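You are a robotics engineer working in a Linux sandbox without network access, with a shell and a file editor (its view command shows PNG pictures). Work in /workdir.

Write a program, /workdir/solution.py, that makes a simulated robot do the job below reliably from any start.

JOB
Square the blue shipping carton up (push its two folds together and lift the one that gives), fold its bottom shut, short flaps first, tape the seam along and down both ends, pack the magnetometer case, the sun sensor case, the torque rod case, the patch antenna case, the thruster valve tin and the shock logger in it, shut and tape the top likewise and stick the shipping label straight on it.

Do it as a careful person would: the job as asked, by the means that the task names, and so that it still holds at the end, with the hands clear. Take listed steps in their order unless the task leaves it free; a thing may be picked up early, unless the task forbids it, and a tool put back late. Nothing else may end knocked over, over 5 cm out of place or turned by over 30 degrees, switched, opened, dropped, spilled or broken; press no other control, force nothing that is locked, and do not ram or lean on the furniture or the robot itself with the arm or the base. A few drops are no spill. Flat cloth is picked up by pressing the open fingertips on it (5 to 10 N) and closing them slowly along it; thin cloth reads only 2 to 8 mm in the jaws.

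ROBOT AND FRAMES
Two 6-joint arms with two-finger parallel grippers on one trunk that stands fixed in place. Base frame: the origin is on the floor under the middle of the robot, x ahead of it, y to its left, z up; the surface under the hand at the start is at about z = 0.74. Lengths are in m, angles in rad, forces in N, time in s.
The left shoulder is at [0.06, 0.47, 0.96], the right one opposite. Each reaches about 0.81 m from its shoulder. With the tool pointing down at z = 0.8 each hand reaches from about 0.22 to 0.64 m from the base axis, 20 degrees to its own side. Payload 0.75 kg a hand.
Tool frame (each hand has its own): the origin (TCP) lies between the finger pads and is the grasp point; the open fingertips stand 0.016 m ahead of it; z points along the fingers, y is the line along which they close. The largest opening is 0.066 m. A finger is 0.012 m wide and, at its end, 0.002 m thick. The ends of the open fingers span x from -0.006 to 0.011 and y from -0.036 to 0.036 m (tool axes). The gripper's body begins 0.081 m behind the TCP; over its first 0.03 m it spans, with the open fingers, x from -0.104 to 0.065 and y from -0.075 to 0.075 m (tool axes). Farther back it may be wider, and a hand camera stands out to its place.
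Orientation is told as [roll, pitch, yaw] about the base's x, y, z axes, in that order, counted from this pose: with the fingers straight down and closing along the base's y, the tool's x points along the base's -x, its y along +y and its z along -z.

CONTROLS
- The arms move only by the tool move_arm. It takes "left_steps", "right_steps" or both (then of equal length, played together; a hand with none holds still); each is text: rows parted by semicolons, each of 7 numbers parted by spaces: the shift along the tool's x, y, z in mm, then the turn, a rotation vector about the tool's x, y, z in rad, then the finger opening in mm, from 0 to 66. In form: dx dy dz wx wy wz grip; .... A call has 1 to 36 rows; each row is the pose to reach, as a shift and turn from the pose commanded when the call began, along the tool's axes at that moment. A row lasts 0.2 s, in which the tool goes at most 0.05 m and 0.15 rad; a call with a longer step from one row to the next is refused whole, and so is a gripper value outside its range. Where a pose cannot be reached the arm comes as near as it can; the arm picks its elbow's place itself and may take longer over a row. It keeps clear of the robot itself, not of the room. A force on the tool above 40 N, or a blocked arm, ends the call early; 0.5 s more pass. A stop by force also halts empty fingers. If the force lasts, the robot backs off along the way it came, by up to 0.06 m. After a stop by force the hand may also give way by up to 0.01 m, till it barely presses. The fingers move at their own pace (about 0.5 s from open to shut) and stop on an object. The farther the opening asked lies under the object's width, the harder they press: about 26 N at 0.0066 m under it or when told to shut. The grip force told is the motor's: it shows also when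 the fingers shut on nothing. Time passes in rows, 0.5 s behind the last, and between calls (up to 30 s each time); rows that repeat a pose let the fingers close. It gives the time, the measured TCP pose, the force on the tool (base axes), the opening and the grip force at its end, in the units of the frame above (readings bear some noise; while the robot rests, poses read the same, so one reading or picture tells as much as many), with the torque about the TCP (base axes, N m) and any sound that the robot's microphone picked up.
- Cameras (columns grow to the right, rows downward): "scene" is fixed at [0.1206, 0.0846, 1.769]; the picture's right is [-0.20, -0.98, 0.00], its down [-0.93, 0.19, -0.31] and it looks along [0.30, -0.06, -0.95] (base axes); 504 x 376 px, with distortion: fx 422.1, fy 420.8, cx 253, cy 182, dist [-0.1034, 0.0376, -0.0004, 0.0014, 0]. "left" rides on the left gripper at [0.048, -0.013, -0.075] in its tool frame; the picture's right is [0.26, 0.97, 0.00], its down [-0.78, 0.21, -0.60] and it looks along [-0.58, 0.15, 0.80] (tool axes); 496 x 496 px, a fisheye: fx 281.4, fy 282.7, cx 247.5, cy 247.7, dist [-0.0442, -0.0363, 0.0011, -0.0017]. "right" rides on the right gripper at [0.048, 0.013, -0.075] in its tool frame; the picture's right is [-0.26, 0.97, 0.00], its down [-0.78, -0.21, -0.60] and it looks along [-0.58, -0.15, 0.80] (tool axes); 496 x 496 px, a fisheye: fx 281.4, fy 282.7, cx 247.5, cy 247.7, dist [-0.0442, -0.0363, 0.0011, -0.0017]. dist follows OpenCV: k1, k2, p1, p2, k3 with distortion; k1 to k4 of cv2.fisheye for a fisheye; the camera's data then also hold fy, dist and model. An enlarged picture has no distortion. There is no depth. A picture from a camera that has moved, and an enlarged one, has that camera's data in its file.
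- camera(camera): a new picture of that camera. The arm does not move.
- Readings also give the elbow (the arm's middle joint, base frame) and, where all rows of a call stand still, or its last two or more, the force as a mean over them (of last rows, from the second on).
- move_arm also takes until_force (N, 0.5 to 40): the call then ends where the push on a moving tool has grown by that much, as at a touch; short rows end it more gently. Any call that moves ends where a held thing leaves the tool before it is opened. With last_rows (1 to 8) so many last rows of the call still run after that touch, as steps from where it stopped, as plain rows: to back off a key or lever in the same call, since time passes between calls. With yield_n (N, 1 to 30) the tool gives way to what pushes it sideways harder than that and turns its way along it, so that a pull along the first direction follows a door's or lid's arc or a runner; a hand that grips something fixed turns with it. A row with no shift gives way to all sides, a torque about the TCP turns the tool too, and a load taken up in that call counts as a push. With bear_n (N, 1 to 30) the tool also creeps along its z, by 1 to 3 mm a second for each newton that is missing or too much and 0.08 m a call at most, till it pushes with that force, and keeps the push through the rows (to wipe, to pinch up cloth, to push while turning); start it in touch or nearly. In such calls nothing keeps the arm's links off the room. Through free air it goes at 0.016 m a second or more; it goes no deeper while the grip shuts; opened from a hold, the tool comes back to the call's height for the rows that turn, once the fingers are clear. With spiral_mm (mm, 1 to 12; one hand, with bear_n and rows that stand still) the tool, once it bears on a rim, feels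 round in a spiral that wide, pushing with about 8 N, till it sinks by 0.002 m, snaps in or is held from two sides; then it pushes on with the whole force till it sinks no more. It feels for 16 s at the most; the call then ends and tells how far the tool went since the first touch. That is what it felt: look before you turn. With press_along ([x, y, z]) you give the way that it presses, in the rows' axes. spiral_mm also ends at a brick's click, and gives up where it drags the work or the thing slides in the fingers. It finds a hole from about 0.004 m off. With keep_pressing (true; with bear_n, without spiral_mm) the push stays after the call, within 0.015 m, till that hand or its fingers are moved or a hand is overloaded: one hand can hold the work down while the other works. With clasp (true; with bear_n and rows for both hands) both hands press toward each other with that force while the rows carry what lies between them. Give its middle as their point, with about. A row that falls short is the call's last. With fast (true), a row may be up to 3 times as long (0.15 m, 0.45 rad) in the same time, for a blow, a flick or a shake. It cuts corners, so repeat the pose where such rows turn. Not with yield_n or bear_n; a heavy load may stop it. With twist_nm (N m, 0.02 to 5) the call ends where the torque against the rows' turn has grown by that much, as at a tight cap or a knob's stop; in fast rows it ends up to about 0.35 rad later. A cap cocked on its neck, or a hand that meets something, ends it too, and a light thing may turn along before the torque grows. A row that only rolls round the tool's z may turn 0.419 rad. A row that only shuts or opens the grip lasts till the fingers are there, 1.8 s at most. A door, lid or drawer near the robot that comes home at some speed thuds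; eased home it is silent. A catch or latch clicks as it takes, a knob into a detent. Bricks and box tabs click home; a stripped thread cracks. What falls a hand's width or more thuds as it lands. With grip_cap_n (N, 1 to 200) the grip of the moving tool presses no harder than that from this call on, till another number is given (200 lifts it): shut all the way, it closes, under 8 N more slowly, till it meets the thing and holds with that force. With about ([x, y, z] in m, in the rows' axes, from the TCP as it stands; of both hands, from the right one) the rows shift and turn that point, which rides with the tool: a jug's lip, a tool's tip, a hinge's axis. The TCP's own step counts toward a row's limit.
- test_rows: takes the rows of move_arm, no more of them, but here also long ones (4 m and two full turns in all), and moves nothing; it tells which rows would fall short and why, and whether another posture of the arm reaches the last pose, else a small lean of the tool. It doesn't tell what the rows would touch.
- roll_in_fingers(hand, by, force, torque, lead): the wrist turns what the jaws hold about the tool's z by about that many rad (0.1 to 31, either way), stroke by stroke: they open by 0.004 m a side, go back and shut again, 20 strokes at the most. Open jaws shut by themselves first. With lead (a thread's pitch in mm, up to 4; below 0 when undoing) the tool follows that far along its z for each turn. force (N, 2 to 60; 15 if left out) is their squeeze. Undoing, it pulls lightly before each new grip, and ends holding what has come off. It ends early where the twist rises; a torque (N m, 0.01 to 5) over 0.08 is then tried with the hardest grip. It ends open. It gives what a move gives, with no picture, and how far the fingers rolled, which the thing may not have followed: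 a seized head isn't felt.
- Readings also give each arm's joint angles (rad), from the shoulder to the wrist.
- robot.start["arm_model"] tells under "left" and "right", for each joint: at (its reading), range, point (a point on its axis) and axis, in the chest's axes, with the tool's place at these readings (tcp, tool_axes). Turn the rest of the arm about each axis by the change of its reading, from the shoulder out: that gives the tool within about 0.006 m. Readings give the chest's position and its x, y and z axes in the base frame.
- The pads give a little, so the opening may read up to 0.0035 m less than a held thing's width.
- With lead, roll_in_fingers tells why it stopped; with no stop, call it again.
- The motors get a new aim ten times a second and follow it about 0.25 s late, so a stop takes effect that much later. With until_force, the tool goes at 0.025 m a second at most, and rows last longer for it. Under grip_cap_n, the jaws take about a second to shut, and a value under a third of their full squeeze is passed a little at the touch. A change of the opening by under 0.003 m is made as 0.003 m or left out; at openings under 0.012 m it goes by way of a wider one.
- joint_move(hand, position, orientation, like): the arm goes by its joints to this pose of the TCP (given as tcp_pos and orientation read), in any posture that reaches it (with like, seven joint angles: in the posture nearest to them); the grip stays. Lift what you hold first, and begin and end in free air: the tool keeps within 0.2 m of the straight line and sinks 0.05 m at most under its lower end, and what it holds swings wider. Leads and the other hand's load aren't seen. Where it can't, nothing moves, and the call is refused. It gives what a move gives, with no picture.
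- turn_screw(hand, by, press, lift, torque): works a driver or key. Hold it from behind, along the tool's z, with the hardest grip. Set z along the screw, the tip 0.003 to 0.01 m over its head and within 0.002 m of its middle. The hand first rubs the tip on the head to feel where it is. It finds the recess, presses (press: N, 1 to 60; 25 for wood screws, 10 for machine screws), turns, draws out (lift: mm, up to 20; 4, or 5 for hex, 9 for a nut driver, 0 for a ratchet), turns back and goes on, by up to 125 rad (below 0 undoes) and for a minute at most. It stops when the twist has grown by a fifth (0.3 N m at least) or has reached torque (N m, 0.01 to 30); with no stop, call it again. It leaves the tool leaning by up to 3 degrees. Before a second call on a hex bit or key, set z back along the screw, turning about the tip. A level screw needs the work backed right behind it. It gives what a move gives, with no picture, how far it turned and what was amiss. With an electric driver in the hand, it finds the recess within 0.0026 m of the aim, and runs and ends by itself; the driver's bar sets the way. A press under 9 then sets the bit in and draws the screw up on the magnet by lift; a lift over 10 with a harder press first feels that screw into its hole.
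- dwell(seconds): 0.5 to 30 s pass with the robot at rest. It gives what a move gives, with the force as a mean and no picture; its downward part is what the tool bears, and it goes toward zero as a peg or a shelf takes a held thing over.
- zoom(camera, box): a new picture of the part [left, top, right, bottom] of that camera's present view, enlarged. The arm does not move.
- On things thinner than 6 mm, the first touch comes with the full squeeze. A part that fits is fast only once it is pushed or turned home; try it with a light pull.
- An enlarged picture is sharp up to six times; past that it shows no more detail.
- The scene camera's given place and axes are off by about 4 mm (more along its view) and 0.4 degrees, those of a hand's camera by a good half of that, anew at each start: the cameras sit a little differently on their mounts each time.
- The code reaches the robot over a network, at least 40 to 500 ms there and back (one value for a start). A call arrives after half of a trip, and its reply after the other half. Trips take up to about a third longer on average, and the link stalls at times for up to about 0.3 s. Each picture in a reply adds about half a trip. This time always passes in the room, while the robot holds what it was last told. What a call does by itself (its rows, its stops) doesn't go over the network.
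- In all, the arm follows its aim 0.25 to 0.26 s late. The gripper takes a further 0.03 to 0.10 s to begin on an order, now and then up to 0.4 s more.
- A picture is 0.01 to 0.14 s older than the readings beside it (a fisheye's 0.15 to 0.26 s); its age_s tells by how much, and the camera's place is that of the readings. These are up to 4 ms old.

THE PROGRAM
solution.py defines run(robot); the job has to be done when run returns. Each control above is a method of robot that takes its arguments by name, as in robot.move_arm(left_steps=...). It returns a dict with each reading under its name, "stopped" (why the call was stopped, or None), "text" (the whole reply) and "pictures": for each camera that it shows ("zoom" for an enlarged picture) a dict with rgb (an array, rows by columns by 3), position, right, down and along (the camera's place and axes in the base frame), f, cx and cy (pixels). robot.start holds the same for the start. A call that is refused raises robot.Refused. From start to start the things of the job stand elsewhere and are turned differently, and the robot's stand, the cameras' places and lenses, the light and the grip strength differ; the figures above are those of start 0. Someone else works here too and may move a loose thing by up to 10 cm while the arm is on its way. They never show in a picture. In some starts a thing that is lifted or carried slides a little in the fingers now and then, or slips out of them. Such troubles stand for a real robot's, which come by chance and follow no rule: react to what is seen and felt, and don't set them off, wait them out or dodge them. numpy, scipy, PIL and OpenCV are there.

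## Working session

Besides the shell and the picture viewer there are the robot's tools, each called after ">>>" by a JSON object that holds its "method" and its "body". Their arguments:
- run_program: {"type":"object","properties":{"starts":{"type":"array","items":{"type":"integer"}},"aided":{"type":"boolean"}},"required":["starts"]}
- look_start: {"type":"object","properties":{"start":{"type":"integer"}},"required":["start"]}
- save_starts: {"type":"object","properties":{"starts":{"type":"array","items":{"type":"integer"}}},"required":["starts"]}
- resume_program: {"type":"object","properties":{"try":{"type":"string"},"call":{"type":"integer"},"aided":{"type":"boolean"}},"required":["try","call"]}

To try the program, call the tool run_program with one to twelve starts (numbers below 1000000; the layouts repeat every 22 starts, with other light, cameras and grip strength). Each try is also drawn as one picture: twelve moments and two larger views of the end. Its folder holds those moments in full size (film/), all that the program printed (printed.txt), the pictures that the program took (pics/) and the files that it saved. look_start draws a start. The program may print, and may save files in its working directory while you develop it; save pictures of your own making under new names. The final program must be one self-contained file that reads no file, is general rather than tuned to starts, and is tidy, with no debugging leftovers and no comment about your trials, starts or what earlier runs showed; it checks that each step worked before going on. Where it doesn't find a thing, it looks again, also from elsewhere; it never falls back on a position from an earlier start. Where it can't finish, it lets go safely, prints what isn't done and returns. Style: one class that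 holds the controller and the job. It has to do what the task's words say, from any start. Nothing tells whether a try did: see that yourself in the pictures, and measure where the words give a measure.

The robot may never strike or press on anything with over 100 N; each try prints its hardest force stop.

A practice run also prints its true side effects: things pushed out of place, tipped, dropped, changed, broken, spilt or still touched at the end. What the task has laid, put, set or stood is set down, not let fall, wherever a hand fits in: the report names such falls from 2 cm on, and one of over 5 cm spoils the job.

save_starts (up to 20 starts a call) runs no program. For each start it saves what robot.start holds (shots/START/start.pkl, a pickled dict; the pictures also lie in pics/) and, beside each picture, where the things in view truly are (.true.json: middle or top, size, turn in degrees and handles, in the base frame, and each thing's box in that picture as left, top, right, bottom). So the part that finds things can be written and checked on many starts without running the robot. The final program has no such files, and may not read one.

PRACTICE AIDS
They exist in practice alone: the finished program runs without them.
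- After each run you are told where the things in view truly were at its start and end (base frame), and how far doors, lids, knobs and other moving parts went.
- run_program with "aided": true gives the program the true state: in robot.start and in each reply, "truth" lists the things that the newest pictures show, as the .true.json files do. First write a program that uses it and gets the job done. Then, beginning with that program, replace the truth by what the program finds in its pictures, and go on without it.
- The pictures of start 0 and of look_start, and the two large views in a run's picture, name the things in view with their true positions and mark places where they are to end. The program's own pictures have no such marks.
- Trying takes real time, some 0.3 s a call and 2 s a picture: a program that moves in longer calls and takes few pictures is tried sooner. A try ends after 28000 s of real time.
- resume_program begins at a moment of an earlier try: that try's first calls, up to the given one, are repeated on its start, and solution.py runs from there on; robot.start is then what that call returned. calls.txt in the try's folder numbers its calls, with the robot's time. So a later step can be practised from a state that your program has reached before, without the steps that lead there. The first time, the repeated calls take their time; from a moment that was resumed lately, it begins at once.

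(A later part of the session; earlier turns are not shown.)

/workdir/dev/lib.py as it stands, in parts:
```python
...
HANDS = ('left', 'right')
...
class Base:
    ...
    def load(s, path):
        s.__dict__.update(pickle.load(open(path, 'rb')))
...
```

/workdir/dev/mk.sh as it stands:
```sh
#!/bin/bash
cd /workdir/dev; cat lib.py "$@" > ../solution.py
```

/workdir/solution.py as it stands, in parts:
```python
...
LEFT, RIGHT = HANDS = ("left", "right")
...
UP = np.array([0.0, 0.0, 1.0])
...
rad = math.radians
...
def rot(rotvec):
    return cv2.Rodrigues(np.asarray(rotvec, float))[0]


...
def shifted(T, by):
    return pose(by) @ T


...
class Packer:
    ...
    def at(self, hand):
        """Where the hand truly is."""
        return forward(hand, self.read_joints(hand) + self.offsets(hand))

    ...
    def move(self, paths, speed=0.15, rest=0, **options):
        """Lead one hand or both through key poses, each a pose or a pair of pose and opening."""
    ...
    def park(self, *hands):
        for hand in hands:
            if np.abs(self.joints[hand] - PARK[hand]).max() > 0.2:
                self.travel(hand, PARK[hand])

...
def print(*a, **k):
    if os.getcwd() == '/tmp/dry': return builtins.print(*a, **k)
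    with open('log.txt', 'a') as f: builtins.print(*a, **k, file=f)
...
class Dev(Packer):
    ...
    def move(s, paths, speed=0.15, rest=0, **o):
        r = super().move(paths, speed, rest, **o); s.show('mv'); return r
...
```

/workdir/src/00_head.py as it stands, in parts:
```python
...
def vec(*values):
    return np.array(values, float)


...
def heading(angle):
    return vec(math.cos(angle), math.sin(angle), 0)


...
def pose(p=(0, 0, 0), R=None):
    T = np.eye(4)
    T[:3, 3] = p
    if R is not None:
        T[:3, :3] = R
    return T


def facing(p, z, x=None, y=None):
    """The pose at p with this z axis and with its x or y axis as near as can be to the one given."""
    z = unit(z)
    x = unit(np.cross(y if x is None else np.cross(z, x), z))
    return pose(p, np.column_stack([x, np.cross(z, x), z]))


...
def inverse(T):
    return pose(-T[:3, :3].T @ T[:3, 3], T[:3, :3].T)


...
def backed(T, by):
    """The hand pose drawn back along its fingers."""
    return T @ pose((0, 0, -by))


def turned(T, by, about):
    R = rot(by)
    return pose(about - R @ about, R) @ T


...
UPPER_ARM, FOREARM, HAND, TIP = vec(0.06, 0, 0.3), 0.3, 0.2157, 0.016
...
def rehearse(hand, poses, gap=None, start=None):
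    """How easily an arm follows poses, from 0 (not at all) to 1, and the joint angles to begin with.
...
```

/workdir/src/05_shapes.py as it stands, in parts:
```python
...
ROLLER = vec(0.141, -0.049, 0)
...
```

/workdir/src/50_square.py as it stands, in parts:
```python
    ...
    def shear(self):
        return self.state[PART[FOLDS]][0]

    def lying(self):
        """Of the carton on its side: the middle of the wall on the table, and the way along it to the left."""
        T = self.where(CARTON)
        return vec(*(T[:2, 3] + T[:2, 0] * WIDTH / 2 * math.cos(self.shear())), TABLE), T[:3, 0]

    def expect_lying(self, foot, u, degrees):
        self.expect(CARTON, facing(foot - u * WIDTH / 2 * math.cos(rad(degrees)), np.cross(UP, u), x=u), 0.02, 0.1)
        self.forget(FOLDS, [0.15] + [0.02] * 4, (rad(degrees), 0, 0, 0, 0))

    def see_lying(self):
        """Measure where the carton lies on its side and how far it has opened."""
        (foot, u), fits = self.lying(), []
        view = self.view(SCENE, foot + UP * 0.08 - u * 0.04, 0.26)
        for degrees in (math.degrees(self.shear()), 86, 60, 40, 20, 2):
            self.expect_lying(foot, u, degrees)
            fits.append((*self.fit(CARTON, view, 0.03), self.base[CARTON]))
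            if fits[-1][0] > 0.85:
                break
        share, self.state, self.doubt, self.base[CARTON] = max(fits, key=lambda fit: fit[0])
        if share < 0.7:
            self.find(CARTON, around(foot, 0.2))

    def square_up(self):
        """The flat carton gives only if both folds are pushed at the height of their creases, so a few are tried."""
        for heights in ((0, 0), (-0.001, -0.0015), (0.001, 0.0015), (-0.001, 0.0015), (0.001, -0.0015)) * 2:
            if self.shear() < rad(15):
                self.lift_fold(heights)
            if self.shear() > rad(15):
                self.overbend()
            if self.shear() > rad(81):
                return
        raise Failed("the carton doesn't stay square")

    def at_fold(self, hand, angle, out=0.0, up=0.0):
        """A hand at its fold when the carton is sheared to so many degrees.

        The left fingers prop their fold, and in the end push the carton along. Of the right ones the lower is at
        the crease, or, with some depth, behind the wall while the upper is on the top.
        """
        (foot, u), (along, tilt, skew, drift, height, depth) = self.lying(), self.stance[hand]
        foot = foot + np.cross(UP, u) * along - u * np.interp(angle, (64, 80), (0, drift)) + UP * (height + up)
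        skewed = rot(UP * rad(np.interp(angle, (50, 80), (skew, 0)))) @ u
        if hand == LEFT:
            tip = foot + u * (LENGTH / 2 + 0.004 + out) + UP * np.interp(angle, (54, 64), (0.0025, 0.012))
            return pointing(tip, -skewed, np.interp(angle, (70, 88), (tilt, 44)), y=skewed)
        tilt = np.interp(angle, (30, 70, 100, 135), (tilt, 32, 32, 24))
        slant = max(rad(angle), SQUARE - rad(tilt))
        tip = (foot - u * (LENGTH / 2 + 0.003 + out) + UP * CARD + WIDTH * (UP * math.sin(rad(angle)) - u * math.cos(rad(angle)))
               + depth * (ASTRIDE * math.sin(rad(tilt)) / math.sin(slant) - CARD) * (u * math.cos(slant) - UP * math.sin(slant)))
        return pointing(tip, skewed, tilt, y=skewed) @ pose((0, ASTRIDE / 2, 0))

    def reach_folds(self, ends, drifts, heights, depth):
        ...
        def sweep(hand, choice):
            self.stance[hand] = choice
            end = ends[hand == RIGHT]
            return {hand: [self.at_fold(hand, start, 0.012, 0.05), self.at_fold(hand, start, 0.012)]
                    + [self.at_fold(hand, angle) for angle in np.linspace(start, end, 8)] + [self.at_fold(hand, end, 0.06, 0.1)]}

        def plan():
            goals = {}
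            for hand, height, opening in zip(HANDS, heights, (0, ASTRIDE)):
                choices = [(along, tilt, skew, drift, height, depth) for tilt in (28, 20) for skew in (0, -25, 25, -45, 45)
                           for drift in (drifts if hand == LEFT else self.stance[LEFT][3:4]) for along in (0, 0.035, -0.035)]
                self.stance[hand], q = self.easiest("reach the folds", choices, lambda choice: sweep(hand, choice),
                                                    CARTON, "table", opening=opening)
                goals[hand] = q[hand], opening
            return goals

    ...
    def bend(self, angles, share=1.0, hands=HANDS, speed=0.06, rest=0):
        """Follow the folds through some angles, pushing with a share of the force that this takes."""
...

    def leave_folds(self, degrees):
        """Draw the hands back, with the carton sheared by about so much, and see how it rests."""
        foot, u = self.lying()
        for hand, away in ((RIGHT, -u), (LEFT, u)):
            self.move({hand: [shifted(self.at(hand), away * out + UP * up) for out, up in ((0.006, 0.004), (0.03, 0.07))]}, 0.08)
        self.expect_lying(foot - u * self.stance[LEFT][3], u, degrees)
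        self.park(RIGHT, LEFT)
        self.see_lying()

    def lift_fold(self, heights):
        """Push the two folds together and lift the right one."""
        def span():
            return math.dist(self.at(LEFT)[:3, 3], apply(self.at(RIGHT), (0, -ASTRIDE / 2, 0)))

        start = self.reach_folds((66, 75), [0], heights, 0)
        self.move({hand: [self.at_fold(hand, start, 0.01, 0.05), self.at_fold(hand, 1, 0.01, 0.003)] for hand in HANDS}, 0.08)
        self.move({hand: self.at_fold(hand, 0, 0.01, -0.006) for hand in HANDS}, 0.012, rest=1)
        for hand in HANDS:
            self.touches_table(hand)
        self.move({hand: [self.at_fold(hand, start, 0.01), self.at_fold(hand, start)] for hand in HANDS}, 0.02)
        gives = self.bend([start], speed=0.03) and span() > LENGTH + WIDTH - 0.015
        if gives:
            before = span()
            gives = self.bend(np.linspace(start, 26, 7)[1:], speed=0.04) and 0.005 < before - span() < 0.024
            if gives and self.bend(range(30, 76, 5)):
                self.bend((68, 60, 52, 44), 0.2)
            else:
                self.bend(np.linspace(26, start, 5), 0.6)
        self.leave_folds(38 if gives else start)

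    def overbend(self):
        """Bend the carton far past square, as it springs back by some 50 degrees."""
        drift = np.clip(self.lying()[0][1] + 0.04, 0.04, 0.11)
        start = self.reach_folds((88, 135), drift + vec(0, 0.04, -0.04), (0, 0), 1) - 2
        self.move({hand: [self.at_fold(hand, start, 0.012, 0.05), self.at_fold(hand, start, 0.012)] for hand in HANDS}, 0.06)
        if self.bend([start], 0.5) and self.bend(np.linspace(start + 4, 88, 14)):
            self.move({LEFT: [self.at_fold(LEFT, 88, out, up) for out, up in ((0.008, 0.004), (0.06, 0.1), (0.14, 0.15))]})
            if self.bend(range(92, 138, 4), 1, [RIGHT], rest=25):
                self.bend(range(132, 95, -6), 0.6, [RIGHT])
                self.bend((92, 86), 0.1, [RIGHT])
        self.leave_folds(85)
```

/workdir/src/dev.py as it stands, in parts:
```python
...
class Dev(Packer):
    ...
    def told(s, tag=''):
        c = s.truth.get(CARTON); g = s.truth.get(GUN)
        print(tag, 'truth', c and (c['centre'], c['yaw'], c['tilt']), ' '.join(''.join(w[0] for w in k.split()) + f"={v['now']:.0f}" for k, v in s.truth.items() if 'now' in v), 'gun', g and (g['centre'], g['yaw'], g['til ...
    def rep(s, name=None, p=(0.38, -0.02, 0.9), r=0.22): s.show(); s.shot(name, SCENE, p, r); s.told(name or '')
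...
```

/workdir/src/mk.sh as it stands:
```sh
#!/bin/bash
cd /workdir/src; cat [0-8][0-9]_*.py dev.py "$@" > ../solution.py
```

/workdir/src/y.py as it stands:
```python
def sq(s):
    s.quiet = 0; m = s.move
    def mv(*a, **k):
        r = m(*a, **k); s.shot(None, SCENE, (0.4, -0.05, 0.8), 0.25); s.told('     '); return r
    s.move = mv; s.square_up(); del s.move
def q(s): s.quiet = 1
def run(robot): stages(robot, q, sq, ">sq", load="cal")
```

```bash
cd /workdir/src; python3 - <<'EOF'
s=open('50_square.py').read()
s=s.replace("for angle in np.linspace(start, end, 8)] +","for angle in np.linspace(start, end, 13)] +")
s=s.replace("for tilt in (28, 20) for skew","for tilt in (28, 20, 12)[:2 + depth] for skew")
open('50_square.py','w').write(s)
EOF
./mk.sh y.py; sed -i 's/load="cal"/load=None/; s/q, sq, ">sq"/q, "survey", sq, ">sq"/' ../solution.py; for i in 7 8 15; do ./dry.py $i 2>&1 | grep -v '^==\|checkpoint\|^  fit' | cut -c1-150 | sed 's/easiest reach the folds//' | tr '\n' ' '; echo; done; sed -i 's/^def run.*/def run(robot): stages(robot, q, "survey", "calibrate", ">cal", sq, ">sq")/' y.py; ./mk.sh y.py
cat > lg.sh <<'EOF'
#!/bin/bash
# lg.sh RUN_start [from-pattern]: compact log
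sed -n "/${2:-== }/,\$p" /workdir/runs/$1/log.txt | grep -v '^  File\|^    [~a-z]' | sed 's/stopped in row//; s/: the force on the tool passed its limit//; s/(the readings[^|]*|/|/; s/ [a-z]*f=-\?0\b//g' | cut -c1-${W:-200} | awk '/^     /{printf "%s",$0;next}{printf "\n%s",$0}' | sed 's/  */ /g'
EOF
chmod +x lg.sh; sed -i "s/, 'gun', g and (g\['centre'\], g\['yaw'\], g\['tilt'\]))/, *(('gun', g['centre'], g['yaw'], g['tilt']) if g and getattr(s, 'gunlog', 0) else ()))/" dev.py; ./mk.sh y.py
```

```text
   [0, 20, -45, 0, 0, 0] {'l': (0.96, [-0.7, 0.3, 2.2, -0.6, 0.6, -0.0])}    [0.035, 28, -45, 0, 0, 0] {'r': (0.62, [0.4, 0.7, 1.5, 0.6, 0.8, 0.2])} JUMP left 0.49462397980804385    [0.035, 28, -45, 0.07, 0, 1] {'l': (0.57, [-0.7, 0.3, 2.3, 2.2, -0.5, -2.9])}    [0.035, 28, 0, 0.07, 0, 1] {'r': (0.78, [0.5, 0.8, 1.0, 0.5, 1.5, -0.2])} dry end 7 103.30000000000004 
   [0.035, 20, 45, 0, 0, 0] {'l': (0.98, [-0.9, 0.5, 1.9, 0.1, 0.5, -1.8])}    [0.035, 28, -45, 0, 0, 0] {'r': (0.92, [0.2, 0.1, 2.5, 1.1, 0.3, 0.0])}    [-0.035, 28, -45, 0.04, 0, 1] {'l': (0.62, [-0.6, 0.8, 1.2, -0.5, 1.2, 0.4])}    [0, 28, 0, 0.04, 0, 1] {'r': (0.99, [0.2, 0.1, 2.0, 0.6, 1.0, -0.1])} dry end 8 98.10000000000002 
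   [-0.035, 28, -45, 0, 0, 0] {'l': (0.66, [-0.5, 0.8, 1.3, -0.5, 1.3, 0.5])}    [0.035, 28, 0, 0, 0, 0] {'r': (0.99, [0.3, 0.2, 2.2, 0.8, 0.6, -0.3])}    [-0.035, 28, -45, 0.1, 0, 1] {'l': (0.53, [-0.5, 0.8, 1.3, -0.5, 1.3, 0.5])}    [0, 28, 0, 0.1, 0, 1] {'r': (0.99, [0.4, 0.2, 2.0, 0.6, 0.9, 0.1])} dry end 15 97.50000000000001 
```

>>> {"method": "run_program", "body": {"starts": [0,14,7], "aided": true}}

```text
start 0: the program ran to its end; ended at 172 s after 100 calls; force stops 0; side effects: none; picture: runs/064_start0/film.png
truly, at the start (base frame, m): blue shipping carton middle [0.391, -0.018, 0.742], turned -96.0 degrees; magnetometer case middle [0.532, 0.235, 0.754], turned -41.0 degrees; blue shipping carton inside top [0.346, -0.013, 0.828], turned -96.0 degrees; sun sensor case middle [0.585, 0.082, 0.753], turned 87.0 degrees; torque rod case middle [0.401, 0.359, 0.754], turned -23.0 degrees; patch antenna case middle [0.442, 0.157, 0.751], turned 100.0 degrees; thruster valve tin middle [0.304, 0.316, 0.756], turned 8.0 degrees; shock logger middle [0.334, 0.212, 0.75], turned 44.0 degrees; shipping label middle [0.658, -0.363, 0.815], turned -92.0 degrees; blue shipping carton left wall middle [0.394, 0.017, 0.749], turned to 2.0 degrees (shut 90.0, open 0.0); blue shipping carton left top flap middle [0.484, 0.008, 0.749], turned to 0.0 degrees (shut 90.0, open 0.0); blue shipping carton left bottom flap middle [0.305, 0.026, 0.749], turned to 0.0 degrees (shut 90.0, open 0.0); blue shipping carton back bottom flap middle [0.28, -0.177, 0.752], turned to 0.0 degrees (shut 90.0, open 0.0); blue shipping carton front bottom flap middle [0.297, -0.008, 0.742], turned to 0.0 degrees (shut 90.0, open 0.0); blue shipping carton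 back wall middle [0.374, -0.187, 0.752], turned to 178.0 degrees (shut 90.0, open 0.0); blue shipping carton front top flap middle [0.484, -0.027, 0.742], turned to 0.0 degrees (shut 90.0, open 0.0)
truly, at the end (base frame, m): blue shipping carton middle [0.38, -0.114, 0.742], turned -96.0 degrees; magnetometer case middle [0.532, 0.235, 0.754], turned -41.0 degrees; sun sensor case middle [0.585, 0.082, 0.753], turned 87.0 degrees; torque rod case middle [0.401, 0.359, 0.754], turned -23.0 degrees; patch antenna case middle [0.442, 0.157, 0.751], turned 100.0 degrees; thruster valve tin middle [0.304, 0.316, 0.756], turned 8.0 degrees; shock logger middle [0.334, 0.212, 0.75], turned 44.0 degrees; shipping label middle [0.658, -0.363, 0.815], turned -92.0 degrees
truly, parts that move: blue shipping carton left wall turns from 90 (shut) to 0 (open) degrees: 2 at the start, 2 to 135 on the way, 91.2 at the end; blue shipping carton left top flap turns from 90 (shut) to 0 (open) degrees: 0 at the start, 0 to 0 on the way, 0 at the end; blue shipping carton left bottom flap turns from 90 (shut) to 0 (open) degrees: 0 at the start, 0 to 0 on the way, 0 at the end; blue shipping carton back bottom flap turns from 90 (shut) to 0 (open) degrees: 0 at the start, 0 to 0 on the way, 0 at the end; blue shipping carton front bottom flap turns from 90 (shut) to 0 (open) degrees: 0 at the start, 0 to 0.2 on the way, 0.2 at the end; blue shipping carton back wall turns from 90 (shut) to 0 (open) degrees: 178 at the start, 45 to 178 on the way, 88.8 at the end; blue shipping carton front top flap turns from 90 (shut) to 0 (open) degrees: 0 at the start, 0 to 0.2 on the way, 0.2 at the end; blue shipping carton back top flap turns from 90 (shut) to 0 (open) degrees: 0 at the start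, 0 to 0 on the way, 0 at the end

start 14: the program ran to its end; ended at 175 s after 98 calls; force stops 0; side effects: none; picture: runs/064_start14/film.png
truly, at the start (base frame, m): blue shipping carton middle [0.348, 0.043, 0.742], turned -75.0 degrees; magnetometer case middle [0.558, 0.056, 0.754], turned -70.0 degrees; blue shipping carton inside top [0.305, 0.032, 0.828], turned -75.0 degrees; sun sensor case middle [0.383, 0.255, 0.753], turned -149.0 degrees; torque rod case middle [0.477, 0.344, 0.754], turned 107.0 degrees; patch antenna case middle [0.612, 0.172, 0.751], turned -87.0 degrees; thruster valve tin middle [0.632, 0.355, 0.756], turned 150.0 degrees; shock logger middle [0.367, 0.363, 0.75], turned -15.0 degrees; shipping label middle [0.734, -0.352, 0.815], turned -64.0 degrees; blue shipping carton back bottom flap middle [0.301, -0.145, 0.752], turned to 0.0 degrees (shut 90.0, open 0.0); blue shipping carton front bottom flap middle [0.257, 0.019, 0.742], turned to 0.0 degrees (shut 90.0, open 0.0); blue shipping carton back wall middle [0.391, -0.121, 0.752], turned to 178.0 degrees (shut 90.0, open 0.0); blue shipping carton left bottom flap middle [0.252, 0.054, 0.749], turned to 0.0 degrees (shut 90.0, open 0.0); blue shipping carton left top flap middle [0.426, 0.1, 0.749], turned to 0.0 degrees (shut 90.0, open 0.0); blue shipping carton left wall middle [0.339, 0.077, 0.749], turned to 2.0 degrees (shut 90.0, open 0.0); blue shipping carton back top flap middle [0.482, -0.097, 0.752], turned to 0.0 degrees (shut 90.0, open 0.0)
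truly, at the end (base frame, m): blue shipping carton middle [0.374, -0.062, 0.742], turned -76.0 degrees; magnetometer case middle [0.558, 0.056, 0.754], turned -70.0 degrees; sun sensor case middle [0.383, 0.255, 0.753], turned -149.0 degrees; torque rod case middle [0.477, 0.344, 0.754], turned 107.0 degrees; patch antenna case middle [0.612, 0.172, 0.751], turned -87.0 degrees; thruster valve tin middle [0.632, 0.355, 0.756], turned 150.0 degrees; shock logger middle [0.367, 0.363, 0.75], turned -15.0 degrees; shipping label middle [0.734, -0.352, 0.815], turned -64.0 degrees
truly, parts that move: blue shipping carton back bottom flap turns from 90 (shut) to 0 (open) degrees: 0 at the start, 0 to 0 on the way, 0 at the end; blue shipping carton front bottom flap turns from 90 (shut) to 0 (open) degrees: 0 at the start, 0 to 1.2 on the way, 1.2 at the end; blue shipping carton back wall turns from 90 (shut) to 0 (open) degrees: 178 at the start, 45 to 178 on the way, 88.3 at the end; blue shipping carton left bottom flap turns from 90 (shut) to 0 (open) degrees: 0 at the start, 0 to 0 on the way, 0 at the end; blue shipping carton left top flap turns from 90 (shut) to 0 (open) degrees: 0 at the start, 0 to 0 on the way, 0 at the end; blue shipping carton left wall turns from 90 (shut) to 0 (open) degrees: 2 at the start, 2 to 135 on the way, 91.7 at the end; blue shipping carton back top flap turns from 90 (shut) to 0 (open) degrees: 0 at the start, 0 to 0 on the way, 0 at the end; blue shipping carton front top flap turns from 90 (shut) to 0 (open) degrees: 0 at the start, 0 to 0.1 on the way, 0.1 at the end

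start 7: the program ran to its end; ended at 155 s after 82 calls; force stops 0; side effects: ship carton right is still touched; ship carton back is still touched; ship carton left is still touched; picture: runs/064_start7/film.png
truly, at the start (base frame, m): blue shipping carton middle [0.379, 0.074, 0.742], turned -55.0 degrees; magnetometer case middle [0.307, 0.268, 0.754], turned -166.0 degrees; blue shipping carton inside top [0.342, 0.049, 0.828], turned -55.0 degrees; sun sensor case middle [0.552, 0.356, 0.753], turned 92.0 degrees; torque rod case middle [0.553, 0.223, 0.754], turned 79.0 degrees; patch antenna case middle [0.644, 0.179, 0.751], turned -129.0 degrees; thruster valve tin middle [0.355, 0.476, 0.756], turned 112.0 degrees; shock logger middle [0.286, 0.362, 0.75], turned 60.0 degrees; shipping label middle [0.67, -0.311, 0.815], turned -101.0 degrees; blue shipping carton front bottom flap middle [0.301, 0.02, 0.742], turned to 0.0 degrees (shut 90.0, open 0.0); blue shipping carton left bottom flap middle [0.285, 0.052, 0.749], turned to 0.0 degrees (shut 90.0, open 0.0); blue shipping carton back bottom flap middle [0.398, -0.119, 0.752], turned to 0.0 degrees (shut 90.0, open 0.0); blue shipping carton left wall middle [0.359, 0.103, 0.749], turned to 2.0 degrees (shut 90.0, open 0.0); blue shipping carton back wall middle [0.475, -0.066, 0.752], turned to 178.0 degrees (shut 90.0, open 0.0); blue shipping carton left top flap middle [0.432, 0.154, 0.749], turned to 0.0 degrees (shut 90.0, open 0.0); blue shipping carton front top flap middle [0.456, 0.127, 0.742], turned to 0.0 degrees (shut 90.0, open 0.0)
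truly, at the end (base frame, m): blue shipping carton middle [0.418, 0.015, 0.746], turned -56.0 degrees; magnetometer case middle [0.307, 0.268, 0.754], turned -166.0 degrees; blue shipping carton inside top [0.383, -0.013, 0.832], turned -56.0 degrees; sun sensor case middle [0.552, 0.356, 0.753], turned 92.0 degrees; torque rod case middle [0.553, 0.223, 0.754], turned 79.0 degrees; patch antenna case middle [0.644, 0.179, 0.751], turned -129.0 degrees; thruster valve tin middle [0.355, 0.476, 0.756], turned 112.0 degrees; shock logger middle [0.286, 0.362, 0.75], turned 60.0 degrees; shipping label middle [0.67, -0.311, 0.815], turned -101.0 degrees; blue shipping carton left wall middle [0.349, 0.116, 0.837], turned to 92.2 degrees (shut 90.0, open 0.0); blue shipping carton left bottom flap middle [0.275, 0.065, 0.836], turned to 0.0 degrees (shut 90.0, open 0.0); blue shipping carton right wall middle [0.486, -0.086, 0.829], turned to 92.2 degrees (shut 90.0, open 0.0); blue shipping carton right bottom flap middle [0.412, -0.136, 0.828], turned to 0.0 degrees (shut 90.0, open 0.0); blue shipping carton back wall middle [0.417, 0.015, 0.919], turned to 87.8 degrees (shut 90.0, open 0.0); blue shipping carton back bottom flap middle [0.339, -0.037, 0.919], turned to 0.0 degrees (shut 90.0, open 0.0); blue shipping carton left top flap middle [0.423, 0.166, 0.837], turned to 0.0 degrees (shut 90.0, open 0.0)
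truly, parts that move: blue shipping carton front bottom flap turns from 90 (shut) to 0 (open) degrees: 0 at the start, 0 to 0.9 on the way, 0.9 at the end; blue shipping carton left bottom flap turns from 90 (shut) to 0 (open) degrees: 0 at the start, 0 to 0 on the way, 0 at the end; blue shipping carton back bottom flap turns from 90 (shut) to 0 (open) degrees: 0 at the start, 0 to 0 on the way, 0 at the end; blue shipping carton left wall turns from 90 (shut) to 0 (open) degrees: 2 at the start, 2 to 92.2 on the way, 92.2 at the end; blue shipping carton back wall turns from 90 (shut) to 0 (open) degrees: 178 at the start, 87.8 to 178 on the way, 87.8 at the end; blue shipping carton left top flap turns from 90 (shut) to 0 (open) degrees: 0 at the start, 0 to 0 on the way, 0 at the end; blue shipping carton front top flap turns from 90 (shut) to 0 (open) degrees: 0 at the start, 0 to 0 on the way, 0 at the end; blue shipping carton back top flap turns from 90 (shut) to 0 (open) degrees: 0 at the start, 0 to 0 on the way, 0 at the end
```

```bash
cd /workdir/src; ./lg.sh 064_start0 '== sq'; echo; ./lg.sh 064_start7 '== sq' | tail -12; grep checkpoint ../runs/064*/log.txt
```

```text
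== sq
 easiest reach the folds [0.035, 28, 0, 0, 0, 0] {'l': (0.99, [-0.7, 0.5, 1.9, -0.7, 0.6, 0.0])}
 easiest reach the folds [0.035, 28, 0, 0, 0, 0] {'r': (0.99, [0.3, 0.1, 2.4, 0.9, 0.6, -0.4])}
 [49] fit carton left 0.96 [ 0.378 -0.105 0.74 ] 84.4 [2. 0. 0. 0. 0.] [ 0.2 0.2 -0.2 -1.1 1.7 -0. ]
 [51] fit carton right 0.98 [ 0.377 -0.104 0.74 ] 84.1 [2. 0. 0. 0. 0.] [ 0. 0.2 -0.4 1.1 1.5 2.2]
[52] t=88 mv | l [0.365 0.117 0.746] e[1 0 1] F[-4 2 3] g0.0 | r [ 0.318 -0.302 0.757] e[-3 -1 -1] F[-3 -1 3] g36.1 truth ([0.391, -0.018, 0.742], -96.0, 0) lw=2 bw=178 rw=2
[54] t=90 mv | l [0.366 0.115 0.739] e[ 2 -2 3] F[-4 7 8] g0.0 | r [ 0.32 -0.301 0.749] e[-1 0 4] F[-16 -12 29] g35.8 truth ([0.391, -0.018, 0.742], -96.0, 0) lw=2 bw=178 rw=2
[56] t=92 mv | l [0.364 0.107 0.743] e[1 0 0] F[-4 3 3] g0.0 | r [ 0.323 -0.291 0.758] e[1 0 0] F[-3 -1 2] g36.1 truth ([0.391, -0.018, 0.742], -96.0, 0) lw=2 bw=178 rw=2
[58] t=94 mv | l [0.363 0.101 0.746] e[ 8 15 -8] F[ 0 18 0] g0.0 | r [ 0.324 -0.288 0.759] e[ 1 -10 -5] F[ -2 -17 -3] g38.9 truth ([0.392, -0.02, 0.743], -96.0, 1) lw=2 bw=177 rw=2
[60] t=98 mv | l [0.362 0.103 0.745] e[ 4 11 -6] F[2 5 0] g0.0 | r [ 0.324 -0.271 0.826] e[ 2 -5 -2] F[-1 -9 -3] g37.2 truth ([0.39, -0.02, 0.742], -96.0, 0) lw=26 bw=154 rw=2
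[62] t=103 mv | l [0.36 0.104 0.753] e[ 0 4 -3] F[2 3 0] g0.0 | r [ 0.333 -0.165 0.915] e[ 2 -1 3] F[-3 -5 3] g35.8 truth ([0.388, -0.021, 0.747], -95.0, 3) lw=77 bw=103 rw=77
[64] t=105 mv | l [0.364 0.104 0.745] e[ 2 -1 1] F[-4 3 2] g0.0 | r [ 0.326 -0.243 0.87 ] e[0 0 0] F[1 0 1] g35.8 truth ([0.391, -0.019, 0.742], -96.0, 0) lw=18 bw=162 rw=18
[66] t=108 mv | l [0.364 0.104 0.745] e[ 2 -1 1] F[-2 2 1] g0.0 | r [ 0.324 -0.273 0.94 ] e[1 0 0] F[-1 0 -5] g35.8 truth ([0.391, -0.019, 0.742], -96.0, 0) lw=18 bw=162 rw=18
[68] t=110 mv | l [0.367 0.134 0.814] e[0 0 0] F[ 4 -4 -3] g0.0 | r [ 0.324 -0.273 0.942] e[2 0 1] F[ 1 1 -3] g35.8 truth ([0.391, -0.019, 0.742], -96.0, 0) lw=18 bw=162 rw=18
 [72] fit carton scene 0.98 [ 0.378 -0.099 0.74 ] 84.0 [18. 0. -0. -0. 0.] 
 easiest reach the folds [0.035, 28, 0, 0.08, 0, 1] {'l': (0.98, [-0.7, 0.5, 1.9, -0.7, 0.6, 0.0])}
 easiest reach the folds [0, 28, 0, 0.08, 0, 1] {'r': (0.99, [0.3, 0.1, 2.3, 0.7, 0.7, -0.2])}
 [76] fit carton left 1.00 [ 0.378 -0.099 0.74 ] 84.2 [18. -0. 0. 0. 0.] [ 0.2 -0. -0.1 -1. 1.7 -0. ]
 [78] fit carton right 0.97 [ 0.377 -0.099 0.74 ] 83.9 [18. -0. 0. 0. 1.] [ 0.2 0.3 -0.4 1. 1.6 2.1]
[79] t=133 mv | l [0.366 0.12 0.744] e[1 0 1] F[-4 3 3] g0.0 | r [ 0.356 -0.294 0.784] e[ 0 -2 -1] F[2 0 3] g35.8 truth ([0.391, -0.019, 0.742], -96.0, 0) lw=15 bw=165 rw=15
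[81] t=134 mv | l [0.365 0.101 0.748] e[4 3 1] F[-3 5 4] g0.0 | r [ 0.358 -0.276 0.786] e[ 1 -2 -1] F[-4 -4 2] g36.4 truth ([0.391, -0.017, 0.742], -96.0, 0) lw=16 bw=164 rw=15
[83] t=141 mv | l [0.359 0.029 0.756] e[ 8 8 -1] F[2 8 5] g0.0 | r [ 0.363 -0.21 0.905] e[ 9 2 16] F[-6 -7 18] g39.5 truth ([0.382, -0.094, 0.742], -96.0, 0) lw=86 bw=94 rw=86
[85] t=144 mv | l [0.37 0.166 0.901] e[ 0 -2 -1] F[ 4 -2 -1] g0.0 | r [ 0.363 -0.209 0.905] e[ 9 3 16] F[-6 -5 18] g39.5 truth ([0.382, -0.094, 0.742], -96.0, 0) lw=86 bw=94 rw=86
[88] t=153 mv | l [0.369 0.168 0.902] e[-1 0 0] F[ 3 -1 -3] g0.0 | r [ 0.379 -0.099 0.857] e[10 6 23] F[-5 -8 19] g38.1 truth ([0.387, -0.101, 0.742], -96.0, 0) lw=135 bw=45 rw=135
[90] t=157 mv | l [0.369 0.168 0.902] e[-2 1 0] F[ 3 -1 -1] g0.0 | r [ 0.362 -0.188 0.9 ] e[1 3 6] F[4 5 3] g36.4 truth ([0.38, -0.113, 0.742], -97.0, 0) lw=106 bw=74 rw=106
[92] t=159 mv | l [0.369 0.168 0.902] e[-2 1 0] F[ 2 -2 -2] g0.0 | r [ 0.363 -0.215 0.906] e[-1 1 0] F[4 3 0] g35.8 truth ([0.38, -0.114, 0.742], -96.0, 0) lw=95 bw=85 rw=95
[94] t=161 mv | l [0.369 0.168 0.902] e[-2 1 0] F[ 2 -1 -2] g0.0 | r [ 0.36 -0.245 0.976] e[1 0 0] F[ 0 1 -3] g35.8 truth ([0.38, -0.114, 0.742], -96.0, 0) lw=91 bw=89 rw=91
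[96] t=163 mv | l [0.372 0.197 0.973] e[ 0 -1 1] F[ 0 0 -4] g0.0 | r [ 0.361 -0.245 0.977] e[1 0 1] F[-1 -1 -4] g35.8 truth ([0.38, -0.114, 0.742], -96.0, 0) lw=91 bw=89 rw=91
 [100] fit carton scene 0.82 [ 0.376 -0.111 0.74 ] 83.7 [92. 0. 1. -0. 1.] 
 [100] fit carton scene 0.83 [ 0.376 -0.111 0.74 ] 83.8 [92. 0. 0. -0. 1.] 
 [100] fit carton scene 0.49 [ 0.374 -0.128 0.74 ] 84.0 [81. 0. 0. -1. 0.] 
 [100] fit carton scene 0.43 [ 0.375 -0.142 0.74 ] 85.4 [72. 0. 1. -1. 0.] 
 [100] fit carton scene 0.24 [ 0.368 -0.192 0.74 ] 84.4 [21. 0. 0. -0. 0.] 
 [100] fit carton scene 0.26 [ 0.367 -0.196 0.74 ] 84.2 [ 7. -0. 0. -0. 0.] 
 truth ([0.38, -0.114, 0.742], -96.0, 0) lw=91 bw=89 rw=91
== >sq
checkpoint sq call 100
[100] t=171 end | l [0.152 0.61 1.043] e[ 1 -1 0] F[2 2 3] g0.0 | r [ 0.15 -0.61 1.043] e[-1 1 -1] F[ 2 -2 1] g35.8
 [70] fit carton scene 0.98 [0.434 0.005 0.74 ] 124.7 [20. 0. 0. 0. 0.] 
 easiest reach the folds [0.035, 28, -45, 0.07, 0, 1] {'l': (0.54, [-0.7, 0.3, 2.2, 2.2, -0.5, -2.9])}
 easiest reach the folds [0.035, 28, 0, 0.07, 0, 1] {'r': (0.68, [0.4, 0.8, 1.0, 0.5, 1.4, -0.3])}
 [74] fit carton left 1.00 [0.434 0.005 0.74 ] 124.6 [20. 0. 0. 1. 0.] [ 0.5 -0.3 0.8 -1.3 -3.7 1.6]
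 [76] fit carton right 1.00 [0.434 0.005 0.74 ] 124.6 [21. -0. -0. 1. 1.] [-1.5 -0. -0. 4.3 -2.7 1. ]
[77] t=146 mv | l [0.284 0.164 0.742] e[1 1 0] F[0 3 2] g0.0 | r [ 0.515 -0.176 0.793] e[-1 -2 1] F[ 0 -1 1] g35.8 truth ([0.38, 0.071, 0.742], -56.0, 0) fbf=1 lw=19 bw=161 rw=19
[79] t=148 mv | l [0.293 0.152 0.743] e[-5 6 -6] F[-9 12 4] g0.0 | r [ 0.507 -0.164 0.792] e[ 11 -14 3] F[14 -3 0] g37.1 truth ([0.381, 0.07, 0.742], -56.0, 0) fbf=1 lw=19 bw=161 rw=19
[81] t=154 mv | l [0.33 0.097 0.749] e[ -5 9 -11] F[-3 5 -1] g0.0 | r [ 0.458 -0.094 0.905] e[10 3 31] F[ 7 0 27] g40.6 truth ([0.418, 0.015, 0.746], -56.0, 2) fbf=1 lw=92 bw=88 rw=92
~~~~^^^ ~~~~~~~~~~~^^
<run_path>.Failed: the left hand can't reach [0.25 0.21 0.9 ]

[82] t=154 end | l [0.33 0.097 0.749] e[ -5 9 -11] F[-3 5 -1] g0.0 | r [ 0.458 -0.094 0.905] e[10 3 31] F[ 7 0 27] g40.6../runs/064_start0/log.txt:checkpoint cal call 45
../runs/064_start0/log.txt:checkpoint sq call 100
../runs/064_start14/log.txt:checkpoint cal call 43
../runs/064_start14/log.txt:checkpoint sq call 98
../runs/064_start7/log.txt:checkpoint cal call 43
```

```bash
cd /workdir/src; python3 - <<'EOF'
s=open('50_square.py').read()
s=s.replace("""        skewed = rot(UP * rad(np.interp(angle, (50, 80), (skew, 0)))) @ u
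""","""        skewed = rot(UP * rad(np.interp(angle, (50, 80), (skew, skew / 2 * (hand == LEFT))))) @ u
""").replace("np.interp(angle, (70, 88), (tilt, 44))","np.interp(angle, (70, 88), (tilt, 44 + abs(skew) / 10))")
s=s.replace("(28, 20, 12)[:2 + depth]","(28, 20)")
s=s.replace("if self.shear() < rad(15)","if self.shear() < rad(12)").replace("if self.shear() > rad(15)","if self.shear() > rad(12)")
s=s.replace("self.bend(range(30, 76, 5)):","self.bend(range(30, 76, 5), rest=15):").replace("self.leave_folds(38 if gives else start)","self.leave_folds(25 if gives else start)")
s=s.replace("""    def leave_folds(self, degrees):
        \"\"\"Draw the hands back, with the carton sheared by about so much, and see how it rests.\"\"\"
        foot, u = self.lying()
        for hand, away in ((RIGHT, -u), (LEFT, u)):
            self.move({hand: [shifted(self.at(hand), away * out + UP * up) for out, up in ((0.006, 0.004), (0.03, 0.07))]}, 0.08)
        self.expect_lying(foot - u * self.stance[LEFT][3], u, degrees)
        self.park(RIGHT, LEFT)
        self.see_lying()
""","""    def leave_folds(self, degrees, *hands):
        \"\"\"Draw hands back from the carton, which is then sheared by about so much.\"\"\"
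        foot, u = self.lying()
        self.move({hand: [shifted(self.at(hand), u * (out if hand == LEFT else -out) + UP * up)
                          for out, up in ((0.008, 0.004), (0.05, 0.08))] for hand in hands}, 0.08)
        self.expect_lying(foot - u * self.stance[RIGHT][3], u, degrees)
        self.stance[RIGHT] = self.stance[RIGHT][:3] + (0,) + self.stance[RIGHT][4:]
        self.park(*hands)
""")
s=s.replace("self.leave_folds(25 if gives else start)","self.leave_folds(25 if gives else start, *HANDS)\n        self.see_lying()")
s=s[:s.index("        if self.bend([start], 0.5)")]+"""        if self.bend([start], 0.5) and self.bend(np.linspace(start + 4, 88, 14)):
            self.leave_folds(88, LEFT)
            if self.bend(range(92, 138, 4), 1, [RIGHT], rest=20):
                self.bend(range(132, 95, -6), 0.6, [RIGHT])
                self.bend((92, 86), 0.1, [RIGHT])
            self.leave_folds(90, RIGHT)
        else:
            self.leave_folds(start, *HANDS)
        self.see_lying()
"""
s=s.replace("if self.shear() > rad(81):","if self.shear() > rad(86):").replace("(math.degrees(self.shear()), 86, 60, 40, 20, 2)","(math.degrees(self.shear()), 60, 40, 20, 2)").replace("if fits[-1][0] > 0.85:","if fits[-1][0] > 0.78:")
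open('50_square.py','w').write(s)
EOF
./mk.sh y.py; sed -i 's/"calibrate", ">cal", //' ../solution.py; for i in 7 8 15 13; do ./dry.py $i 2>&1 | grep -v '^==\|checkpoint\|^  fit' | cut -c1-150 | sed 's/easiest reach the folds//' | tr '\n' ' '; echo; done
python3 - <<'EOF'
import pickle,numpy as np
np.set_printoptions(precision=4,suppress=True)
d=pickle.load(open('/workdir/runs/039_start2/t0.pkl','rb')); print(d['H'], d['C'], d['u'], d['joints'])
EOF
cat old/x3.py; cat old/x9.py
```

```text
   [0.035, 28, -45, 0, 0, 0] {'l': (0.99, [-0.7, 0.3, 2.3, -0.9, 0.5, 0.3])}    [0.035, 28, -45, 0, 0, 0] {'r': (0.62, [0.4, 0.7, 1.5, 0.6, 0.8, 0.2])}    [0.035, 28, -45, 0.11, 0, 1] {'l': (0.99, [-0.7, 0.3, 2.3, -0.9, 0.5, 0.3])}    [0.035, 28, 0, 0.11, 0, 1] {'r': (0.83, [0.4, 0.8, 1.0, 0.5, 1.4, -0.3])} dry end 7 99.59999999999998 
   [0.035, 20, 45, 0, 0, 0] {'l': (0.98, [-0.9, 0.5, 1.9, 0.1, 0.5, -1.8])}    [0.035, 28, -45, 0, 0, 0] {'r': (0.92, [0.2, 0.1, 2.5, 1.1, 0.3, 0.0])}    [0.035, 20, 25, 0.08, 0, 1] {'l': (0.87, [-0.9, 0.5, 1.9, -0.2, 0.5, -1.2])}    [0, 28, 0, 0.08, 0, 1] {'r': (0.99, [0.2, 0.2, 2.1, 0.6, 0.9, -0.2])} dry end 8 95.99999999999997 
   [-0.035, 28, -45, 0, 0, 0] {'l': (0.66, [-0.5, 0.8, 1.3, -0.5, 1.3, 0.5])}    [0.035, 28, 0, 0, 0, 0] {'r': (0.99, [0.3, 0.2, 2.2, 0.8, 0.6, -0.3])}    [-0.035, 28, -45, 0.06, 0, 1] {'l': (0.66, [-0.5, 0.8, 1.3, -0.5, 1.3, 0.5])}    [0, 28, 0, 0.06, 0, 1] {'r': (0.99, [0.4, 0.2, 2.0, 0.7, 0.8, -0.1])} dry end 15 95.99999999999996 
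   [0, 28, 0, 0, 0, 0] {'l': (0.98, [-0.8, 0.8, 1.3, -0.5, 0.8, -0.5])}    [0.035, 28, 0, 0, 0, 0] {'r': (0.99, [-0.2, 0.3, 2.2, 0.6, 0.9, -0.7])}    [0.035, 28, 25, 0.08, 0, 1] {'l': (0.93, [-0.9, 0.7, 1.5, -0.2, 0.5, -1.2])}    [0, 28, 0, 0.08, 0, 1] {'r': (0.99, [-0.1, 0.2, 2.0, 0.6, 1.0, -0.4])} dry end 13 98.19999999999999 
[[ 0.7934 -0.0012  0.6087 -0.0501]
 [ 0.0046 -1.     -0.008  -0.0216]
 [ 0.6087  0.0091 -0.7933 -0.021 ]
 [ 0.      0.      0.      1.    ]] [ 0.389  -0.039   0.9285] [-0.829   0.5592  0.    ] {'left': array([-1.1884,  0.3429,  1.7017,  0.719 ,  0.5803, -0.9747]), 'right': array([ 0.4306,  0.3525,  1.2348,  0.6223,  0.7972, -0.8392])}
def run(robot):
    s = Dev(robot); s.load('/workdir/runs/038_start2/g1.pkl')
    G = upright((0.503, -0.332, 0.949), rad(5)) @ pose(R=rot((0, rad(38), 0))); s.H = inverse(G) @ s.at(RIGHT); print(s.H)
    s.C = C = vec(0.389, -0.039, 0.9285); s.u = u = heading(rad(146))
    W = lambda a, b, t=0: gunpose(C + u * a + UP * b, u, rad(t)) @ s.H
    T = W(-0.18, -0.03); T0 = shifted(s.aim(RIGHT), vec(-0.06, 0, 0.1)); s.move({RIGHT: T0})
    s.swing(RIGHT, facing(T0[:3, 3], -UP, x=np.cross(UP, u)), near=vec(0.3, 0, 2, 0, 1, -1)); s.move({RIGHT: T}); s.rep('a', T[:3, 3] - UP * 0.12); s.save('t0')
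    s.move({RIGHT: [W(-0.16, -0.05), W(-0.142, -0.05)]}, speed=0.05); s.show()
    for a in (-0.136, -0.130, -0.124): s.move({RIGHT: W(a, -0.05)}, speed=0.02); s.show()
    print(s.reading['text'][-300:]); s.rep('b', C - u * 0.12, 0.12)
    s.move({RIGHT: W(-0.127, -0.01)}, speed=0.03); s.rep('c', C - u * 0.12, 0.12)
    s.move({RIGHT: [W(-0.129, 0.002), W(-0.122, 0.007), W(-0.11, 0.005), W(-0.08, 0.005)]}, speed=0.02); s.rep('d', C - u * 0.12, 0.12)
    s.move({RIGHT: W(-0.01, 0.005)}, speed=0.04); s.rep('e', C - u * 0.08, 0.14); s.save('t1'); print(s.reading['text'][-300:])
def run(robot):
    s = Dev(robot); s.restore('/workdir/runs/048_start2/t7.pkl')
    d = heading(rad(24)); Lc = vec(0.696, -0.345, 0.815); E = Lc - d * 0.057; side = np.cross(UP, d)
    def P(a, b, p): return facing(E + d * a + UP * b, d * math.cos(rad(p)) - UP * math.sin(rad(p)), x=side)
    s.move({RIGHT: shifted(s.aim(RIGHT), vec(-0.05, -0.1, 0.03))})
    T = P(-0.06, 0.06, 35); print(solve(RIGHT, T)); s.swing(RIGHT, T, 0.066); s.shot('a', RIGHT)
    s.move({RIGHT: P(-0.035, 0.01, 35)}); s.show(); s.shot('b', RIGHT); s.rep('c', E, 0.12); s.save('l0')
    s.move({RIGHT: (P(-0.01, 0.0, 35), 0.024)}); s.move({RIGHT: P(0.012, -0.003, 35)}, speed=0.03); s.show(); s.shot('d', RIGHT)
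    s.set_grip({RIGHT: 0}); s.show(); s.shot('e', RIGHT); print(s.truth['shipping label'])
    s.move({RIGHT: P(0.0, 0.02, 35)}, speed=0.03); s.show(); s.shot('f', RIGHT); print(s.truth['shipping label'])
    s.move({RIGHT: P(-0.03, 0.07, 35)}, speed=0.03); s.show(); s.shot('g', RIGHT); print(s.truth['shipping label'])
    s.move({RIGHT: P(-0.1, 0.14, 35)}, speed=0.05); s.show(); s.shot('h', RIGHT); s.rep('i', E + UP * 0.1 - d * 0.05, 0.16); print(s.truth['shipping label']); s.save('l1')
```

```bash
cd /workdir/src; cat > /tmp/m.py <<'EOF'
import glob
exec(''.join(open(f).read() for f in ['00_head.py','05_shapes.py']))
np.set_printoptions(precision=2,suppress=True,linewidth=200)
T0=facing((-0.05,-0.018,-0.017),-UP,x=(1,0,0)); H=inverse(turned(pose(),vec(0,rad(38),0),backed(T0,TIP)[:3,3]))@T0
def gunpose(at,u,tau):
    x=-UP*math.cos(tau)-u*math.sin(tau); T=facing((0,0,0),np.cross(UP,u),x=x); T[:3,3]=at-T[:3,:3]@ROLLER; return T
K=[(-0.18,0.03,-15),(-0.17,-0.05,-15),(-0.135,-0.05,-15),(-0.135,0.02,-15),(-0.11,0.011,-15),(0,0.011,0),(0.112,0.011,48),(0.15,0.02,60),(0.15,-0.05,60),(0.15,-0.05,40),(0.18,0.03,35)]
for yaw in (115,130,145,160,175):
    u=heading(rad(yaw)); print('yaw',yaw, ' y=-.2 -.15 -.1 -.05 0 .05 .1   (bottom | top)')
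    for x in (0.3,0.34,0.38,0.42,0.46):
        o=f'{x:.2f} '
        for z in (0.9285,0.845):
            for y in (-.2,-.15,-.1,-.05,0,.05,.1):
                e,q=rehearse(RIGHT,[gunpose(vec(x,y,z)+u*a+UP*b,u,rad(t))@H for a,b,t in K]); o+=f'{e:4.1f}'
            o+=' |'
        print(o)
EOF
python3 /tmp/m.py
```

```text
yaw 115  y=-.2 -.15 -.1 -.05 0 .05 .1   (bottom | top)
0.30  0.1 0.0 0.0 0.0 0.0 0.0 0.0 | 0.6 0.0 0.0 0.0 0.0 0.0 0.0 |
0.34  0.2 0.0 0.0 0.0 0.0 0.0 0.0 | 0.6 0.0 0.0 0.0 0.0 0.0 0.0 |
0.38  0.2 0.0 0.0 0.0 0.0 0.0 0.0 | 0.7 0.0 0.0 0.0 0.0 0.0 0.0 |
0.42  0.2 0.0 0.0 0.0 0.0 0.0 0.0 | 0.6 0.0 0.0 0.0 0.0 0.0 0.0 |
0.46  0.0 0.0 0.0 0.0 0.0 0.0 0.0 | 0.5 0.0 0.0 0.0 0.0 0.0 0.0 |
yaw 130  y=-.2 -.15 -.1 -.05 0 .05 .1   (bottom | top)
0.30  1.0 0.8 0.0 0.0 0.0 0.0 0.0 | 1.0 1.0 0.0 0.0 0.0 0.0 0.0 |
0.34  1.0 1.0 0.0 0.0 0.0 0.0 0.0 | 1.0 1.0 0.2 0.0 0.0 0.0 0.0 |
0.38  1.0 1.0 0.0 0.0 0.0 0.0 0.0 | 1.0 1.0 0.4 0.0 0.0 0.0 0.0 |
0.42  1.0 1.0 0.0 0.0 0.0 0.0 0.0 | 1.0 1.0 0.5 0.0 0.0 0.0 0.0 |
0.46  1.0 1.0 0.0 0.0 0.0 0.0 0.0 | 1.0 1.0 0.5 0.0 0.0 0.0 0.0 |
yaw 145  y=-.2 -.15 -.1 -.05 0 .05 .1   (bottom | top)
0.30  1.0 1.0 1.0 0.6 0.0 0.0 0.0 | 1.0 1.0 1.0 1.0 0.0 0.0 0.0 |
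0.34  1.0 1.0 1.0 0.9 0.0 0.0 0.0 | 1.0 1.0 1.0 1.0 0.2 0.0 0.0 |
0.38  1.0 1.0 1.0 1.0 0.0 0.0 0.0 | 1.0 1.0 1.0 1.0 0.4 0.0 0.0 |
0.42  0.4 0.4 0.3 0.1 0.0 0.0 0.0 | 1.0 1.0 1.0 1.0 0.5 0.0 0.0 |
0.46  0.0 0.0 0.0 0.0 0.0 0.0 0.0 | 0.4 0.4 0.3 0.1 0.0 0.0 0.0 |
yaw 160  y=-.2 -.15 -.1 -.05 0 .05 .1   (bottom | top)
0.30  1.0 1.0 1.0 0.8 0.4 0.0 0.0 | 1.0 1.0 1.0 1.0 1.0 0.8 0.1 |
0.34  0.6 0.5 0.3 0.0 0.0 0.0 0.0 | 1.0 0.9 1.0 0.9 0.5 0.0 0.0 |
0.38  0.0 0.0 0.0 0.0 0.0 0.0 0.0 | 0.6 0.5 0.3 0.0 0.0 0.0 0.0 |
0.42  0.0 0.0 0.0 0.0 0.0 0.0 0.0 | 0.0 0.0 0.0 0.0 0.0 0.0 0.0 |
0.46  0.0 0.0 0.0 0.0 0.0 0.0 0.0 | 0.0 0.0 0.0 0.0 0.0 0.0 0.0 |
yaw 175  y=-.2 -.15 -.1 -.05 0 .05 .1   (bottom | top)
0.30  0.1 0.0 0.0 0.0 0.0 0.0 0.0 | 1.0 0.8 0.4 0.0 0.0 0.0 0.0 |
0.34  0.0 0.0 0.0 0.0 0.0 0.0 0.0 | 0.1 0.0 0.0 0.0 0.0 0.0 0.0 |
0.38  0.0 0.0 0.0 0.0 0.0 0.0 0.0 | 0.0 0.0 0.0 0.0 0.0 0.0 0.0 |
0.42  0.0 0.0 0.0 0.0 0.0 0.0 0.0 | 0.0 0.0 0.0 0.0 0.0 0.0 0.0 |
0.46  0.0 0.0 0.0 0.0 0.0 0.0 0.0 | 0.0 0.0 0.0 0.0 0.0 0.0 0.0 |
```

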